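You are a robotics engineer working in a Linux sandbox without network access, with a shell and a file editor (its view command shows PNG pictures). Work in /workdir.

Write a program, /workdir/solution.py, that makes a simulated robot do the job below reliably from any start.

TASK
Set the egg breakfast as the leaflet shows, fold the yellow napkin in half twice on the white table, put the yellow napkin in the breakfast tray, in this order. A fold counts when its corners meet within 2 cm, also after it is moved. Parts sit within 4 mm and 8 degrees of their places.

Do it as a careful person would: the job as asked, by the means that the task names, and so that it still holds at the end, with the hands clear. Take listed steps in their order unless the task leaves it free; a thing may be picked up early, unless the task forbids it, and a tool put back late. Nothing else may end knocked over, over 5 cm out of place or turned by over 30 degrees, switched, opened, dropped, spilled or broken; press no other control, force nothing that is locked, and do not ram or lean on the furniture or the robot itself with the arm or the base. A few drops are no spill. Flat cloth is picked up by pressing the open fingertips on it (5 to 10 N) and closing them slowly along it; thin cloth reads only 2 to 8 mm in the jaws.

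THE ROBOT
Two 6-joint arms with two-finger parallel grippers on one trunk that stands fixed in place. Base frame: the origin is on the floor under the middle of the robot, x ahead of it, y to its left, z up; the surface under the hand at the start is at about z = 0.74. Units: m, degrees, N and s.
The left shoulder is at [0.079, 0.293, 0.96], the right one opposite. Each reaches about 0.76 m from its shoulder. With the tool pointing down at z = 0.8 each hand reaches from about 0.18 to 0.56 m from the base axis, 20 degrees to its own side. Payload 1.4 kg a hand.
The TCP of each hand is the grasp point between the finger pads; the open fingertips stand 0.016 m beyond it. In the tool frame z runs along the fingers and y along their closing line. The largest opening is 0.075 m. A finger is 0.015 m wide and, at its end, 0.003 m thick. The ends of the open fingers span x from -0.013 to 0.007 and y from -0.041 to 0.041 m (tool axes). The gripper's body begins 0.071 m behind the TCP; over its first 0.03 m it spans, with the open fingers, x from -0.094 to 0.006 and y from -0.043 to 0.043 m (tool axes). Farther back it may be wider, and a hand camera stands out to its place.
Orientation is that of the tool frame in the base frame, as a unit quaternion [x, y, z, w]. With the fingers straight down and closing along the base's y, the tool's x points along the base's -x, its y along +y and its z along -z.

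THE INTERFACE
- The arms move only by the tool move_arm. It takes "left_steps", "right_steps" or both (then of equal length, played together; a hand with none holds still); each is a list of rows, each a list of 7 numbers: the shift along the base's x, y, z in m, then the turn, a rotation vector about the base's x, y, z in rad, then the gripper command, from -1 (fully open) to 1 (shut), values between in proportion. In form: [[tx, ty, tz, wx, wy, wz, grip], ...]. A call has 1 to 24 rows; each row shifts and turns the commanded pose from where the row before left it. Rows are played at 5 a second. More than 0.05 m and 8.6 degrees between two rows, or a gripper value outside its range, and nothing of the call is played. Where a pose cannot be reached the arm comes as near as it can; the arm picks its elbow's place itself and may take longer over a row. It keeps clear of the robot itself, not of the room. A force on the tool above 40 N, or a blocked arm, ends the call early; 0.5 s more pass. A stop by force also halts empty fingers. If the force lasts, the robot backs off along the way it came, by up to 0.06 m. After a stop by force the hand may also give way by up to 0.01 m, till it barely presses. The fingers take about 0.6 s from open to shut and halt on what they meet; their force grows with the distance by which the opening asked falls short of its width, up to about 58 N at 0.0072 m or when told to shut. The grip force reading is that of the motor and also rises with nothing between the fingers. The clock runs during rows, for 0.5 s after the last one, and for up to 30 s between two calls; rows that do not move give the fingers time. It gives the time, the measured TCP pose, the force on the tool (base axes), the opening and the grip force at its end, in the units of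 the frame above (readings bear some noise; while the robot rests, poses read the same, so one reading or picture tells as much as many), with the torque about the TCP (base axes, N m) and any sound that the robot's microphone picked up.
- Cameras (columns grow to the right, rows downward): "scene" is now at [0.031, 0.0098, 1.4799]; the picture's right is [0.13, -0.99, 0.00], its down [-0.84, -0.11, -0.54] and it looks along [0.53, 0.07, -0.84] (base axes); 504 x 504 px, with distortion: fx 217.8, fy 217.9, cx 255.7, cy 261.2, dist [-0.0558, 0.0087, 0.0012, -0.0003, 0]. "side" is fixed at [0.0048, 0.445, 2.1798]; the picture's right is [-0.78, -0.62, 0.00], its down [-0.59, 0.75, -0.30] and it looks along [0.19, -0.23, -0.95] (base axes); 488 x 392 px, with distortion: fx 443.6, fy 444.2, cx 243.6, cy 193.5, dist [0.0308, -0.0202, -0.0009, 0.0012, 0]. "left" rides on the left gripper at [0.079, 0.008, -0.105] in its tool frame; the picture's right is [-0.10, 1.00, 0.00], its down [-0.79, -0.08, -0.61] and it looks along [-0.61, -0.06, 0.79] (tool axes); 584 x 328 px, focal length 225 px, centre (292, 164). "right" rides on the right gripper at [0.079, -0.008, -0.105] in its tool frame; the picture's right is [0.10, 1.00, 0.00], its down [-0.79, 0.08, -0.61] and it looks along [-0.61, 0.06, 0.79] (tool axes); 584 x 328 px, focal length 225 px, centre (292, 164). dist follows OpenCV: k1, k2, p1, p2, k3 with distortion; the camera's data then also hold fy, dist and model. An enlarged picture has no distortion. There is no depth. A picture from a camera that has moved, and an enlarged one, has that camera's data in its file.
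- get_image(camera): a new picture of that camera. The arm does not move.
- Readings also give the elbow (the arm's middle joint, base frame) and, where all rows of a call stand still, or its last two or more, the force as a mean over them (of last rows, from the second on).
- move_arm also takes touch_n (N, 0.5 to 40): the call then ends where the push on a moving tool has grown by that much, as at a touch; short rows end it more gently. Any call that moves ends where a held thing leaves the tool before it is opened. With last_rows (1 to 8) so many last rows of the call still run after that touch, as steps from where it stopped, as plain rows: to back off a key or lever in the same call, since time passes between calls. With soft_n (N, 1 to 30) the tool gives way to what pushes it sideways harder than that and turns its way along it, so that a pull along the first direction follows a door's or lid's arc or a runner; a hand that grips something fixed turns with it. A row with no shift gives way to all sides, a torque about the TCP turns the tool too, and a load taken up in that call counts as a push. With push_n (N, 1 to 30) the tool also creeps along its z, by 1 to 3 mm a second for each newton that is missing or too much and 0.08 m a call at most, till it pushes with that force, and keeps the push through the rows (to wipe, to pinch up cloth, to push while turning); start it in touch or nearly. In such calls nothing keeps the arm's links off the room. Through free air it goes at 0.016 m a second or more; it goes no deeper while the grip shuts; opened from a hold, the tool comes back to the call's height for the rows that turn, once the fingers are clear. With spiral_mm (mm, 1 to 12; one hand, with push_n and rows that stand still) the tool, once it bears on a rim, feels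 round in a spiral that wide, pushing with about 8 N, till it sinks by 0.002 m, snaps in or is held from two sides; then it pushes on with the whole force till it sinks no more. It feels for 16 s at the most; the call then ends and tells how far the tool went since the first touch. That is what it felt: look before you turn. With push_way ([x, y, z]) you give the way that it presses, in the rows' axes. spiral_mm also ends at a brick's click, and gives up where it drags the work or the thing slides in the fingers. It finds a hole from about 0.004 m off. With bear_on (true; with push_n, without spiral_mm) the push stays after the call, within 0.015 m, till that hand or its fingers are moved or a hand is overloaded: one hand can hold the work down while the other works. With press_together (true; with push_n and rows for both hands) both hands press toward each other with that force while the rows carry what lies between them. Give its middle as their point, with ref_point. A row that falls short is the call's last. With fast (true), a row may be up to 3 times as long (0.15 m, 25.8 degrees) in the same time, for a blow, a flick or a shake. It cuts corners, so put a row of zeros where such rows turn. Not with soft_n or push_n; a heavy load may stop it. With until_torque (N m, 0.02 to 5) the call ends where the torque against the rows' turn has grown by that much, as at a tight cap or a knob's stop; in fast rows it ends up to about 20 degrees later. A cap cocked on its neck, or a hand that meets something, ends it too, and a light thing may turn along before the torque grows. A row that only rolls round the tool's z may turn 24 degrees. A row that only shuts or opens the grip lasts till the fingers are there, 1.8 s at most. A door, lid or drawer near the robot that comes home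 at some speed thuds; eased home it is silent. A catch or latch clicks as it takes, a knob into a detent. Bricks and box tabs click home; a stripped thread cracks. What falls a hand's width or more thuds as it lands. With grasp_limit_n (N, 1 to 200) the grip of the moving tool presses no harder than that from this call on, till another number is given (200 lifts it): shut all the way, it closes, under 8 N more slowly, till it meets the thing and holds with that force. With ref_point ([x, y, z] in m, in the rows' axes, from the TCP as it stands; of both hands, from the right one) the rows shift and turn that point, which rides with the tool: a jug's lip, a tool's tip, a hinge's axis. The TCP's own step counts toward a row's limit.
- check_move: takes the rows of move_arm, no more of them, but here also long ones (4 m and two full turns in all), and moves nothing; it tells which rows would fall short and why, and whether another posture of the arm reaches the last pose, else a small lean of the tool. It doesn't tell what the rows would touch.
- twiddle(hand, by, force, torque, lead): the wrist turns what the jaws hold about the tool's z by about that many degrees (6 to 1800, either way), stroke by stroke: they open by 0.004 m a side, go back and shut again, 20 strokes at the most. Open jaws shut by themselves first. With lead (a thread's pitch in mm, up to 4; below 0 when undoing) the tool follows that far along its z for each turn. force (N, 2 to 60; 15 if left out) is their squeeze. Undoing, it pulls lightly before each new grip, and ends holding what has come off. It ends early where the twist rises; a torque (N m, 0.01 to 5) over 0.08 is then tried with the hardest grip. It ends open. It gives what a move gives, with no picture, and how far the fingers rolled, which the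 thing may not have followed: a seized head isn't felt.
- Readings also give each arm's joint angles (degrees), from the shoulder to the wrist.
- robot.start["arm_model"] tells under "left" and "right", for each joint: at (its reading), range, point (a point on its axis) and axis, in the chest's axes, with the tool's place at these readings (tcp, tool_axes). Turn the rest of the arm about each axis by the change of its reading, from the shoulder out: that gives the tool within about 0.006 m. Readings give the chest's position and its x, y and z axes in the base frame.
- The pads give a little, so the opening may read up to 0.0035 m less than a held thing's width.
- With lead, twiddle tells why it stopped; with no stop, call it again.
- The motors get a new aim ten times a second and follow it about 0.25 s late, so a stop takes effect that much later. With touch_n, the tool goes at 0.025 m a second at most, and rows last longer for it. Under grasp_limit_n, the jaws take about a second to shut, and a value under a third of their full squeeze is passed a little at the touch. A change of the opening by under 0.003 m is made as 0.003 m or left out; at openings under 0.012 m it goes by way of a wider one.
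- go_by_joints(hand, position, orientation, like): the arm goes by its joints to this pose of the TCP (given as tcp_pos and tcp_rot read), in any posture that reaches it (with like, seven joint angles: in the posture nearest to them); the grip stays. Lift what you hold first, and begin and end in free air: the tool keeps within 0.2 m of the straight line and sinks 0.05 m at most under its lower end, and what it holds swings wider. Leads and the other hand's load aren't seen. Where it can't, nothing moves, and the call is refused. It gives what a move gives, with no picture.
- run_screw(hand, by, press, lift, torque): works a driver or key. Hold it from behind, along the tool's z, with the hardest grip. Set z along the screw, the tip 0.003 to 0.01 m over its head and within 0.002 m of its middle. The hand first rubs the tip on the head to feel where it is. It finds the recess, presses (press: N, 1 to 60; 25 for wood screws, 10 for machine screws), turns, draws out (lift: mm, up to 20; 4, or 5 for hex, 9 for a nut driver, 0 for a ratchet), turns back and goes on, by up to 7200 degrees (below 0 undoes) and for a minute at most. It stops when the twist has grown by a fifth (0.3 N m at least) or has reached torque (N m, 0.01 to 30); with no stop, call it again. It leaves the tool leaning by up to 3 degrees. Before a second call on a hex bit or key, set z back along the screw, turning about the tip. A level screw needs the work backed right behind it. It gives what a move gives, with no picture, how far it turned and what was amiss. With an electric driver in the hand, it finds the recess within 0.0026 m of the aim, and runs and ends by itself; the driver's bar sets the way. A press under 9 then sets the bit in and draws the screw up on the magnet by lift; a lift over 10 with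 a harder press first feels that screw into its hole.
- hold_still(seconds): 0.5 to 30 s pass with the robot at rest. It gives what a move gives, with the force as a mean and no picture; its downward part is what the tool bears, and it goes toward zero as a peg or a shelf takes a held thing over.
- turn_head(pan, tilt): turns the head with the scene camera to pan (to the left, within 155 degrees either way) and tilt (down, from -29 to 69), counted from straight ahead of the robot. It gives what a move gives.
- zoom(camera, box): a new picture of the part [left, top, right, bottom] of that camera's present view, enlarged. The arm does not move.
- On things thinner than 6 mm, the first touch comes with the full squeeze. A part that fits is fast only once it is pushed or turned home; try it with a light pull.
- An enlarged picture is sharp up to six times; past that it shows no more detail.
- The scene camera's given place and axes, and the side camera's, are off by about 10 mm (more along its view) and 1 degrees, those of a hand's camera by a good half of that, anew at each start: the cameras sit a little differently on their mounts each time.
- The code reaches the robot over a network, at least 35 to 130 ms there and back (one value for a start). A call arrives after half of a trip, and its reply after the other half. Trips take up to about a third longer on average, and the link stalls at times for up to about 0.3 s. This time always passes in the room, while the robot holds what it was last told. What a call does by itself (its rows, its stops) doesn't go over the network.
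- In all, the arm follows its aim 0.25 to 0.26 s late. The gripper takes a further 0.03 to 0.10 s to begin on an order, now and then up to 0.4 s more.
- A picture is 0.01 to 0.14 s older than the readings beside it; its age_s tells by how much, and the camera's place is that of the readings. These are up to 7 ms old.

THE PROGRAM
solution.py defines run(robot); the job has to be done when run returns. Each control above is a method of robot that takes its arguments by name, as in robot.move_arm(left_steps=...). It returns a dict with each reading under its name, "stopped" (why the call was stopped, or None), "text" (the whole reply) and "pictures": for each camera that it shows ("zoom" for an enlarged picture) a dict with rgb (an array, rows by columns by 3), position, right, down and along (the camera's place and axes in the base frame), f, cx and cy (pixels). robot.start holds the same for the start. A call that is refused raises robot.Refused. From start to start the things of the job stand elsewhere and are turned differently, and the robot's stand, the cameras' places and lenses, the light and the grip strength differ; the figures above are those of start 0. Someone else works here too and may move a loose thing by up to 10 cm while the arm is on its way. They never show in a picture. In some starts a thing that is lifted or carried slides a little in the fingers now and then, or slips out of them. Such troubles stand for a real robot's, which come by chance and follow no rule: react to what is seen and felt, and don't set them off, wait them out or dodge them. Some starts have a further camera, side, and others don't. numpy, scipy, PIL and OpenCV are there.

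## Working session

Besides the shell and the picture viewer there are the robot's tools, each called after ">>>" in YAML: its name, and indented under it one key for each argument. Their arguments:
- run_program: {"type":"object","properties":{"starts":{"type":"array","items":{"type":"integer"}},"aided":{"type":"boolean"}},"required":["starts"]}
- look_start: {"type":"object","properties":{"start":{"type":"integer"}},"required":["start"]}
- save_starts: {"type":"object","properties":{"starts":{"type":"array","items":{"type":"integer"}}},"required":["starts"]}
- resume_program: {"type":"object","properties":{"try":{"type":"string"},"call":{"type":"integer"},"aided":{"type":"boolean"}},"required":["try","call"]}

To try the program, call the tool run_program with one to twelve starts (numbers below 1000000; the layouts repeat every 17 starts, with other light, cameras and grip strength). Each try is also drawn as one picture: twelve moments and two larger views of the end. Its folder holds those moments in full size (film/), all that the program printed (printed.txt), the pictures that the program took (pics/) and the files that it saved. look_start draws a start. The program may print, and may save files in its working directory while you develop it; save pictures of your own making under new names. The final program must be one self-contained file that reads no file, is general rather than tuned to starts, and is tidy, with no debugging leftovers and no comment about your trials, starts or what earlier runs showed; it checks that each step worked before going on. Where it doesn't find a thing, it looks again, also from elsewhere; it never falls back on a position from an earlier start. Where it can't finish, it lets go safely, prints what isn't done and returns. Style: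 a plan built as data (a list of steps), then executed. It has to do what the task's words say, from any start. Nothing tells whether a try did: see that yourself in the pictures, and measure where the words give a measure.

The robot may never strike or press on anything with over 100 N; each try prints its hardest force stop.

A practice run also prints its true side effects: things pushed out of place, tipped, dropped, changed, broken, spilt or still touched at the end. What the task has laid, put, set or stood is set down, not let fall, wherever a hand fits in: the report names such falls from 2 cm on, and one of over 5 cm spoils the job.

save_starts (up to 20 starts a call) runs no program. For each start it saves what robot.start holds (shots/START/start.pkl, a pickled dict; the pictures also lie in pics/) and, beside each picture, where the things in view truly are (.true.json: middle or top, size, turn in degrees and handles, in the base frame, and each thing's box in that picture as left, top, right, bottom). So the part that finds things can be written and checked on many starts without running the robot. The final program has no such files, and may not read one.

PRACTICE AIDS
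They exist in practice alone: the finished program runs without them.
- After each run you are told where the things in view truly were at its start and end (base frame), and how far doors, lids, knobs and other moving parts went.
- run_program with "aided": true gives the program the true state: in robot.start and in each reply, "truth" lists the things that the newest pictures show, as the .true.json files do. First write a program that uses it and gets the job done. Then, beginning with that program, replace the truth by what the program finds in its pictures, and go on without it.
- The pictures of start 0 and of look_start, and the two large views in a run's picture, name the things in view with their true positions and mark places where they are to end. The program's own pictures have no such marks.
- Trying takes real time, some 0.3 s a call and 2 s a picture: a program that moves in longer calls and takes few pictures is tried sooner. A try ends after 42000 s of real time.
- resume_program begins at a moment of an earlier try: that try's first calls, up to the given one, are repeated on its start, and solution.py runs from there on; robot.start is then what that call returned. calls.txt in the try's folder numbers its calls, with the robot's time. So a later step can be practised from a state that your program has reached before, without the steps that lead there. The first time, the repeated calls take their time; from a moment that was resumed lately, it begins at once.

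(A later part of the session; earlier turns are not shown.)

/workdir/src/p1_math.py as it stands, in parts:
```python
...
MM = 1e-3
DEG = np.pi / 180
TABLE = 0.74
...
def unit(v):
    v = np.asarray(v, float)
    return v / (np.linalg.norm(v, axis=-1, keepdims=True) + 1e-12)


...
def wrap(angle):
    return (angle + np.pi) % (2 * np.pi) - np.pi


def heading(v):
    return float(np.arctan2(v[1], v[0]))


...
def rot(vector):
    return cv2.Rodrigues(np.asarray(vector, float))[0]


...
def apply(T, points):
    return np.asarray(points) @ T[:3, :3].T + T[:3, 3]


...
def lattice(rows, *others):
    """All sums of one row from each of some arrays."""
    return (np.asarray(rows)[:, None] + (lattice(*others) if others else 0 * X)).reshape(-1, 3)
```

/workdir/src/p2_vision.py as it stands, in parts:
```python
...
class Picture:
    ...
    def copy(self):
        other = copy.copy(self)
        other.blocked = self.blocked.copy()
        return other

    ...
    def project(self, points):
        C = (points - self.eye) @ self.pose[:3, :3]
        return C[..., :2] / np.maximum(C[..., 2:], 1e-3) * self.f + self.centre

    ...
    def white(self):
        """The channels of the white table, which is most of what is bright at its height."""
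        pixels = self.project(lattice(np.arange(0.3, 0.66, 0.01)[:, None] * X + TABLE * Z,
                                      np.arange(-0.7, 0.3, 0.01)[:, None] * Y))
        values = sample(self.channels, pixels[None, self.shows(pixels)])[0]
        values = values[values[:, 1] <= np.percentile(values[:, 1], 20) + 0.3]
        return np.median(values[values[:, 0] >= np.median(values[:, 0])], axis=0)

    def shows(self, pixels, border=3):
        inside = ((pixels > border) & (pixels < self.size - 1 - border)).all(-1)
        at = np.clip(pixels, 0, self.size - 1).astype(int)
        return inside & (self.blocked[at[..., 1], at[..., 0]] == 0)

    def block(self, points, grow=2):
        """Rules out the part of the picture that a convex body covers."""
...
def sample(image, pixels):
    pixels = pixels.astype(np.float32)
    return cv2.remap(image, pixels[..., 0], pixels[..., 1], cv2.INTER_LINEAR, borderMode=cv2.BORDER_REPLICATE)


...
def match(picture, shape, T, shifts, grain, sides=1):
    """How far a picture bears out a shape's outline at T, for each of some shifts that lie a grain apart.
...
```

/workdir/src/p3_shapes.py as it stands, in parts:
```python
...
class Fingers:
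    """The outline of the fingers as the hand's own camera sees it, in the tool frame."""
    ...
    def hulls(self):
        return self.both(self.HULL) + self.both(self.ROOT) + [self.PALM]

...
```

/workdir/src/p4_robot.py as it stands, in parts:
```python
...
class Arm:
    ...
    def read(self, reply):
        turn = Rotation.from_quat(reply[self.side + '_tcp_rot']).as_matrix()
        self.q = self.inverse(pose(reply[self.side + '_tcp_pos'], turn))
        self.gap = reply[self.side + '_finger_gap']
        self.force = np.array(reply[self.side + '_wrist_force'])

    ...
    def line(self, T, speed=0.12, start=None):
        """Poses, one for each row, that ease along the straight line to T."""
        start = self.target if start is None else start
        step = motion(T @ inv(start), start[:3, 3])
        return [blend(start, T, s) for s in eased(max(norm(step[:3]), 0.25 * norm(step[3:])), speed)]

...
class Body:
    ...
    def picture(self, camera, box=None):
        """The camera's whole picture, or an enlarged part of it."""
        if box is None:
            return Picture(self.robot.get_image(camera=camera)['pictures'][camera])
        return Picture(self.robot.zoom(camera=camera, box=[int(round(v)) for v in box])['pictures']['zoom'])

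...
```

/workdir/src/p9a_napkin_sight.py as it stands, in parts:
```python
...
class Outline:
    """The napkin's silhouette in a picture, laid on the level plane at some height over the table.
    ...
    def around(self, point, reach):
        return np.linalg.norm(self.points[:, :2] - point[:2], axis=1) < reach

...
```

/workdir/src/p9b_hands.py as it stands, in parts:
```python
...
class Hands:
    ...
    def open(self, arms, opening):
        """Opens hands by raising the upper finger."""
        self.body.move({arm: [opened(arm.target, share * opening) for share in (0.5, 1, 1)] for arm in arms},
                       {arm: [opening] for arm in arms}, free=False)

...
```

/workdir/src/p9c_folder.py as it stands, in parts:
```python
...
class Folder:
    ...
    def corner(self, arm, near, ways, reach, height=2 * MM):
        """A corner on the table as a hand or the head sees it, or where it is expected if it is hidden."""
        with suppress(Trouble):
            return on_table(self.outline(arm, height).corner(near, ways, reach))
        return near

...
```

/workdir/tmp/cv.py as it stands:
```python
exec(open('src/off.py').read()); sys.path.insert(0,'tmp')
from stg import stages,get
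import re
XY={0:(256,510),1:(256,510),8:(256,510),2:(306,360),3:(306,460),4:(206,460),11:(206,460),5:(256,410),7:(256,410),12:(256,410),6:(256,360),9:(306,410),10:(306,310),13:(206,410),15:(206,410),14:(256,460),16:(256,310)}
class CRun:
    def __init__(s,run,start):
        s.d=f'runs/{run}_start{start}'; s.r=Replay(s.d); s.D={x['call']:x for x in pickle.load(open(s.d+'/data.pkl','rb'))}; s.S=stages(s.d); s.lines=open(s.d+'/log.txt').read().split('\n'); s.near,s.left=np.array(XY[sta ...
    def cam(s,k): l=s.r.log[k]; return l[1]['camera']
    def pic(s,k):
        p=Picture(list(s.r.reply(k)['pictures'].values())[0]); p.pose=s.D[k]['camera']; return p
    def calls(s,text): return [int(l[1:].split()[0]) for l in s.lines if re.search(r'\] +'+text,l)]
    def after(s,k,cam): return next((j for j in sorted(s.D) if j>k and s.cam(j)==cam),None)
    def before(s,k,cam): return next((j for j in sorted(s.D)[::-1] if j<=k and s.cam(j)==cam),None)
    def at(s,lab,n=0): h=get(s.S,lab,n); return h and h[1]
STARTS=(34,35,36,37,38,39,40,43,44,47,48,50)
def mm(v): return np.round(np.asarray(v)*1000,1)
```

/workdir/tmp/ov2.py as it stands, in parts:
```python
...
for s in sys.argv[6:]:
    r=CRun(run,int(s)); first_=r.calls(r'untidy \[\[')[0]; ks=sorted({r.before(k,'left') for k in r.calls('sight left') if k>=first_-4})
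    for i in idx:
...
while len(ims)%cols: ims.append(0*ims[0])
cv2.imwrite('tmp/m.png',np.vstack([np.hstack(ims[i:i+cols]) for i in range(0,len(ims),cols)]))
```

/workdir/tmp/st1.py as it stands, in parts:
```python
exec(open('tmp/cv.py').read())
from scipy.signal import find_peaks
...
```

```bash
cd /workdir; cat > tmp/st2.py <<'EOF'
exec(open('tmp/cv.py').read())
def top_corner(self, tip, inward):
    steps = np.arange(-12, 108) * MM
    depth = np.minimum(*np.meshgrid(np.arange(75), np.arange(75)))
    pattern = sum(np.exp(-((depth - middle) / 2.5) ** 2) for middle in (26.7, 37.2)).astype(np.float32)
    pattern -= cv2.GaussianBlur(pattern, (0, 0), 4)
    fits = []
    for turn in np.arange(-21, 22, 3):
        ways = np.array([rot((turn + side) * DEG * Z) @ inward for side in (45, -45)])
        points = lattice(tip + steps[:, None] * ways[0], steps[:, None] * ways[1]).reshape(len(steps), -1, 3)
        pixels = self.picture.project(points)
        pale = (sample(self.picture.channels, pixels) @ np.float32([0, -1, 1]))
        pale = np.clip(pale - cv2.GaussianBlur(pale, (0, 0), 4), -0.3, 0.3) * self.picture.shows(pixels)
        scores = cv2.matchTemplate(pale, pattern, cv2.TM_CCORR_NORMED)
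        at = np.unravel_index(scores.argmax(), scores.shape)
        fits.append((scores[at], points[at], ways))
    return max(fits, key=first)
ims=[]
for s in map(int,sys.argv[1:]):
    r=CRun('034',s); first_=r.calls(r'untidy \[\[')[0]; ks=[]
    for l in r.lines:
        m=re.match(r'\[(\d+).*\] sight (left|right)',l)
        if m and int(m[1])>=first_-4: ks.append((r.before(int(m[1]),m[2]),m[2]))
    for n in (1,3,6,8):
        im=np.zeros((200,200,3),np.uint8)
        if n<len(ks):
            k,side=ks[n]; p=r.pic(k); D=r.D[k]; K=D['K']; i=side=='right'; z=K[:,2].min()+2*MM
            for hull in Fingers(D['gaps'][i]).hulls(): p.block(apply(D['arms'][i],hull),3)
            k0=next(j for j in sorted(r.D) if r.cam(j)==side); white=r.pic(k0).white()
            t=time.time(); o=Outline(p,white,z-TABLE); inward=unit([1,1,0] if n<5 else [1,-1,0]); ways=[rot(a*DEG*Z)@inward for a in (45,-45)]
            tip=o.corner(K.mean(0),(-ways[0],-ways[1]),.04); sc,P,W=top_corner(o,tip,inward); w=W[0] if n in (1,6) else W[1]; a=W[1] if n in (1,6) else W[0]
            near=o.points[o.around(tip,.06)]; near=near[(near-tip)@a<.03]; ex=((P-near)@w).max()
            print(s,n,'score %.2f'%sc,'yaw %3.0f'%(wrap(heading(W.sum(0))-heading(inward))/DEG),'exposed %3.0f'%(ex*1e3),'true %3.0f'%(((K[1]-K)@w).max()*1e3),mm((K-K[1])@w),'z',mm(K[:,2]-z+2*MM).round())
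            c=tip+.03*inward; g=np.linspace(60,-60,200)*MM; px=p.project(c+lattice(g[:,None]*X,g[:,None]*Y)).reshape(200,200,2).astype(np.float32)
            im=cv2.remap(p.rgb[...,::-1].copy(),px[...,0],px[...,1],cv2.INTER_CUBIC); q=lambda v:tuple(int(100-x/MM*200/120) for x in (v-c)[[1,0]])
            for u in W: cv2.line(im,q(P),q(P+.06*u),(255,0,0),1)
            cv2.putText(im,f'{s} {n}',(2,12),0,.45,(0,0,255),1)
        ims.append(im)
while len(ims)%8: ims.append(0*ims[0])
cv2.imwrite('tmp/m.png',np.vstack([np.hstack(ims[i:i+8]) for i in range(0,len(ims),8)]))
EOF
python3 tmp/st2.py 221 223 225 226 227 230 231 232 234 235 236 237
```

```text
221 1 score 0.75 yaw   6 exposed   9 true  12 [ -5.4   0.  -12.    1.5] z [-0. 11. 13.  6.]
221 3 score 0.65 yaw   6 exposed   9 true  15 [ -3.9   0.    2.1 -14.7] z [-0. 15. 14.  2.]
221 6 score 0.82 yaw  -6 exposed  10 true   6 [-5.3  0.  -5.5 -2.9] z [-0.  6.  6.  3.]
221 8 score 0.80 yaw   0 exposed   5 true   1 [-1.  0.  7.  4.] z [-0.  6. 10.  4.]
223 1 score 0.75 yaw   6 exposed   0 true   8 [ 2.9  0.  -7.9 10.2] z [-0. -0. -0.  2.]
223 3 score 0.59 yaw   3 exposed   1 true   2 [-1.7  0.  12.7  1.2] z [-0.  1. -0.  1.]
223 6 score 0.73 yaw   6 exposed   1 true   8 [ 8.5  0.  -7.6  6.3] z [-0.  3. -0.  1.]
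223 8 score 0.61 yaw  15 exposed   5 true   7 [-7.3  0.   3.5 -4.2] z [-0.  9. -0. -0.]
225 1 score 0.82 yaw   6 exposed  -2 true   2 [-1.9  0.   0.1 -1.5] z [-0.  3.  1. -0.]
225 3 score 0.67 yaw   0 exposed   7 true   0 [2. 0. 1. 1.] z [ 1. -0.  4.  1.]
225 6 score 0.86 yaw  -3 exposed  -6 true   0 [-0.5  0.   8.2  2.1] z [ 1.  8.  5. -0.]
225 8 score 0.80 yaw   3 exposed   2 true   0 [10.5  0.   2.5  7.5] z [ 2. -0.  4. -0.]
226 1 score 0.88 yaw  -6 exposed   2 true   4 [-3.9  0.  -3.9 -2.5] z [-0.  1.  1.  1.]
226 3 score 0.80 yaw  -6 exposed   4 true   0 [5.2 0.  6.1 9.7] z [ 3.  7. -0. -0.]
226 6 score 0.89 yaw   0 exposed  -2 true   5 [ 8.  0. -5. -3.] z [ 3. 10. -0. -0.]
226 8 score 0.80 yaw   3 exposed   6 true   0 [-0.5  0.   4.2  8.4] z [ 2.  5. -0. -0.]
227 1 score 0.85 yaw  -6 exposed   1 true   6 [-5.7  0.   7.5 -5. ] z [-0.  4.  4.  1.]
227 3 score 0.57 yaw -15 exposed  -0 true   0 [7.2 0.  1.9 0.7] z [-0. -0. -0.  1.]
227 6 score 0.71 yaw  -6 exposed  -7 true   0 [11.   0.   3.7  9.1] z [ 1. -0.  2.  1.]
227 8 score 0.45 yaw  -3 exposed   2 true   0 [ 9.9  0.   8.  11. ] z [-0. -0.  6. -0.]
230 1 score 0.76 yaw  15 exposed   3 true  13 [ -7.8   0.   -6.3 -13.1] z [-0. 15.  2. -0.]
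230 3 score 0.56 yaw   3 exposed   3 true   3 [-2.6  0.   7.1  3.2] z [-0.  4.  3. -0.]
230 6 score 0.86 yaw   3 exposed   4 true   0 [10.1  0.   4.6  4. ] z [-0.  1.  3.  2.]
230 8 score 0.64 yaw   9 exposed   9 true   3 [-3.4  0.   8.2  3.4] z [-0.  5.  9.  1.]
231 1 score 0.77 yaw   3 exposed   0 true   6 [-3.6  0.  -6.4 -1.6] z [-0.  6.  8. -0.]
231 3 score 0.62 yaw   6 exposed  19 true   6 [-0.1  0.  14.  -5.5] z [-0.  8.  3.  1.]
231 6 score 0.84 yaw  -3 exposed  -6 true   4 [ 5.8  0.  -4.2 -1.3] z [-0.  6.  2. -0.]
231 8 score 0.62 yaw  -3 exposed  17 true   5 [-5.4  0.  14.2 -3.9] z [ 1. 11.  3. -0.]
232 1 score 0.66 yaw  21 exposed   1 true  10 [ -2.5   0.   -0.5 -10.1] z [-0. 15. 15. -0.]
232 3 score 0.60 yaw  15 exposed  10 true   9 [-2.1  0.   5.3 -9.1] z [ 4. 13. 13. -0.]
232 6 score 0.75 yaw   0 exposed  14 true   5 [ 2.  0. -5. -3.] z [-0.  6.  8. 11.]
232 8 score 0.60 yaw   6 exposed  19 true  17 [-13.    0.   -1.6 -17. ] z [-0. 14.  6.  7.]
234 1 score 0.86 yaw   9 exposed   1 true   4 [ 4.7  0.  -4.4  7. ] z [-0.  3.  1.  1.]
234 3 score 0.44 yaw  15 exposed  12 true   6 [ 1.6  0.   7.8 -6.3] z [-0. -0.  1.  1.]
234 6 score 0.73 yaw   3 exposed  -6 true   0 [ 8.7  0.   2.5 12.3] z [-0. 10.  7. -0.]
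234 8 score 0.76 yaw   3 exposed  12 true   9 [ 2.6  0.   8.1 -9. ] z [-0. -0.  2. -0.]
235 1 score 0.77 yaw   3 exposed   1 true   3 [ 1.1  0.  -2.9  6.4] z [-0.  6. -0. -0.]
235 3 score 0.62 yaw   0 exposed   6 true   4 [ 2.  0.  3. -4.] z [-0. -0.  4. -0.]
236 1 score 0.87 yaw  -6 exposed   5 true   8 [-8.2  0.  -5.9 -4.5] z [-0.  6.  1. -0.]
236 3 score 0.58 yaw  -9 exposed  -0 true   7 [19.8  0.  -1.3 -6.9] z [-0. 20.  6. -0.]
236 6 score 0.68 yaw   6 exposed  -2 true  16 [-13.4   0.  -15.8 -16.2] z [-0. 15.  2. -0.]
236 8 score 0.63 yaw   6 exposed   2 true   4 [17.2  0.   9.3 -3.9] z [ 1.  8.  8. -0.]
237 1 score 0.52 yaw  18 exposed   3 true   4 [-4.   0.   3.4 -0.9] z [-0.  8.  5. -0.]
237 3 score 0.38 yaw   9 exposed  32 true  30 [-14.2   0.   -7.6 -29.5] z [-0.  7.  3. -0.]Traceback (most recent call last):
  File "/workdir/tmp/st2.py", line 31, in <module>
    tip=o.corner(K.mean(0),(-ways[0],-ways[1]),.04); sc,P,W=top_corner(o,tip,inward); w=W[0] if n in (1,6) else W[1]; a=W[1] if n in (1,6) else W[0]
  File "<string>", line 1865, in corner
  File "<string>", line 1860, in outermost
Trouble: the napkin's hem is not to be seen
```

```bash
cd /workdir; ls; ls src; wc -l src/*.py; cat build.sh
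```

```text
build.sh
lab
mont.py
old
pics
runs
shots
solution.py
src
start0
tmp
tmp2
dev.py
e1.py
e10.py
e11.py
e12.py
e13.py
e14.py
e15.py
e16.py
e17.py
e18.py
e19.py
e2.py
e20.py
e21.py
e22.py
e23.py
e24.py
e25.py
e26.py
e3.py
e4.py
e5.py
e6.py
e7.py
e8.py
e9.py
exp_base.py
kin.py
off.py
p1_math.py
p2_vision.py
p3_shapes.py
p4_robot.py
p5_belief.py
p6_find.py
p7_cell.py
p8_parts.py
p9a_napkin_sight.py
p9b_hands.py
p9c_folder.py
vis0.py
x_cloth.py
x_cone.py
x_f2.py
x_f3.py
x_face.py
x_flap.py
x_fold.py
x_parts.py
x_spy.py
x_two.py
    35 src/dev.py
    25 src/e1.py
    21 src/e10.py
    51 src/e11.py
    38 src/e12.py
    17 src/e13.py
    18 src/e14.py
    19 src/e15.py
    14 src/e16.py
    22 src/e17.py
    53 src/e18.py
    66 src/e19.py
    22 src/e2.py
    68 src/e20.py
    26 src/e21.py
    22 src/e22.py
    15 src/e23.py
     3 src/e24.py
    19 src/e25.py
    11 src/e26.py
    31 src/e3.py
    23 src/e4.py
    23 src/e5.py
    22 src/e6.py
    22 src/e7.py
    52 src/e8.py
    34 src/e9.py
    52 src/exp_base.py
    32 src/kin.py
    78 src/off.py
   142 src/p1_math.py
   267 src/p2_vision.py
   302 src/p3_shapes.py
   274 src/p4_robot.py
   128 src/p5_belief.py
    71 src/p6_find.py
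   133 src/p7_cell.py
   513 src/p8_parts.py
    80 src/p9a_napkin_sight.py
   179 src/p9b_hands.py
   556 src/p9c_folder.py
    78 src/vis0.py
   119 src/x_cloth.py
    88 src/x_cone.py
   106 src/x_f2.py
    56 src/x_f3.py
   105 src/x_face.py
    30 src/x_flap.py
   130 src/x_fold.py
    74 src/x_parts.py
    83 src/x_spy.py
   107 src/x_two.py
  4555 total
#!/bin/bash
cd /workdir
if [ -z "$1" ]; then cat src/p[0-9]*.py > solution.py; else cat src/p[0-9]*.py src/dev.py "$@" > solution.py; fi
python3 - <<'P'
import ast,collections
t=ast.parse(open('solution.py').read()); n=collections.Counter()
for s in t.body:
    if isinstance(s,(ast.FunctionDef,ast.ClassDef)): n[s.name]+=1
    elif isinstance(s,ast.Assign):
        for x in s.targets:
            for y in ast.walk(x):
                if isinstance(y,ast.Name) and isinstance(y.ctx,ast.Store): n[y.id]+=1
print('duplicates:',[k for k,v in n.items() if v>1])
P
wc -l solution.py
```

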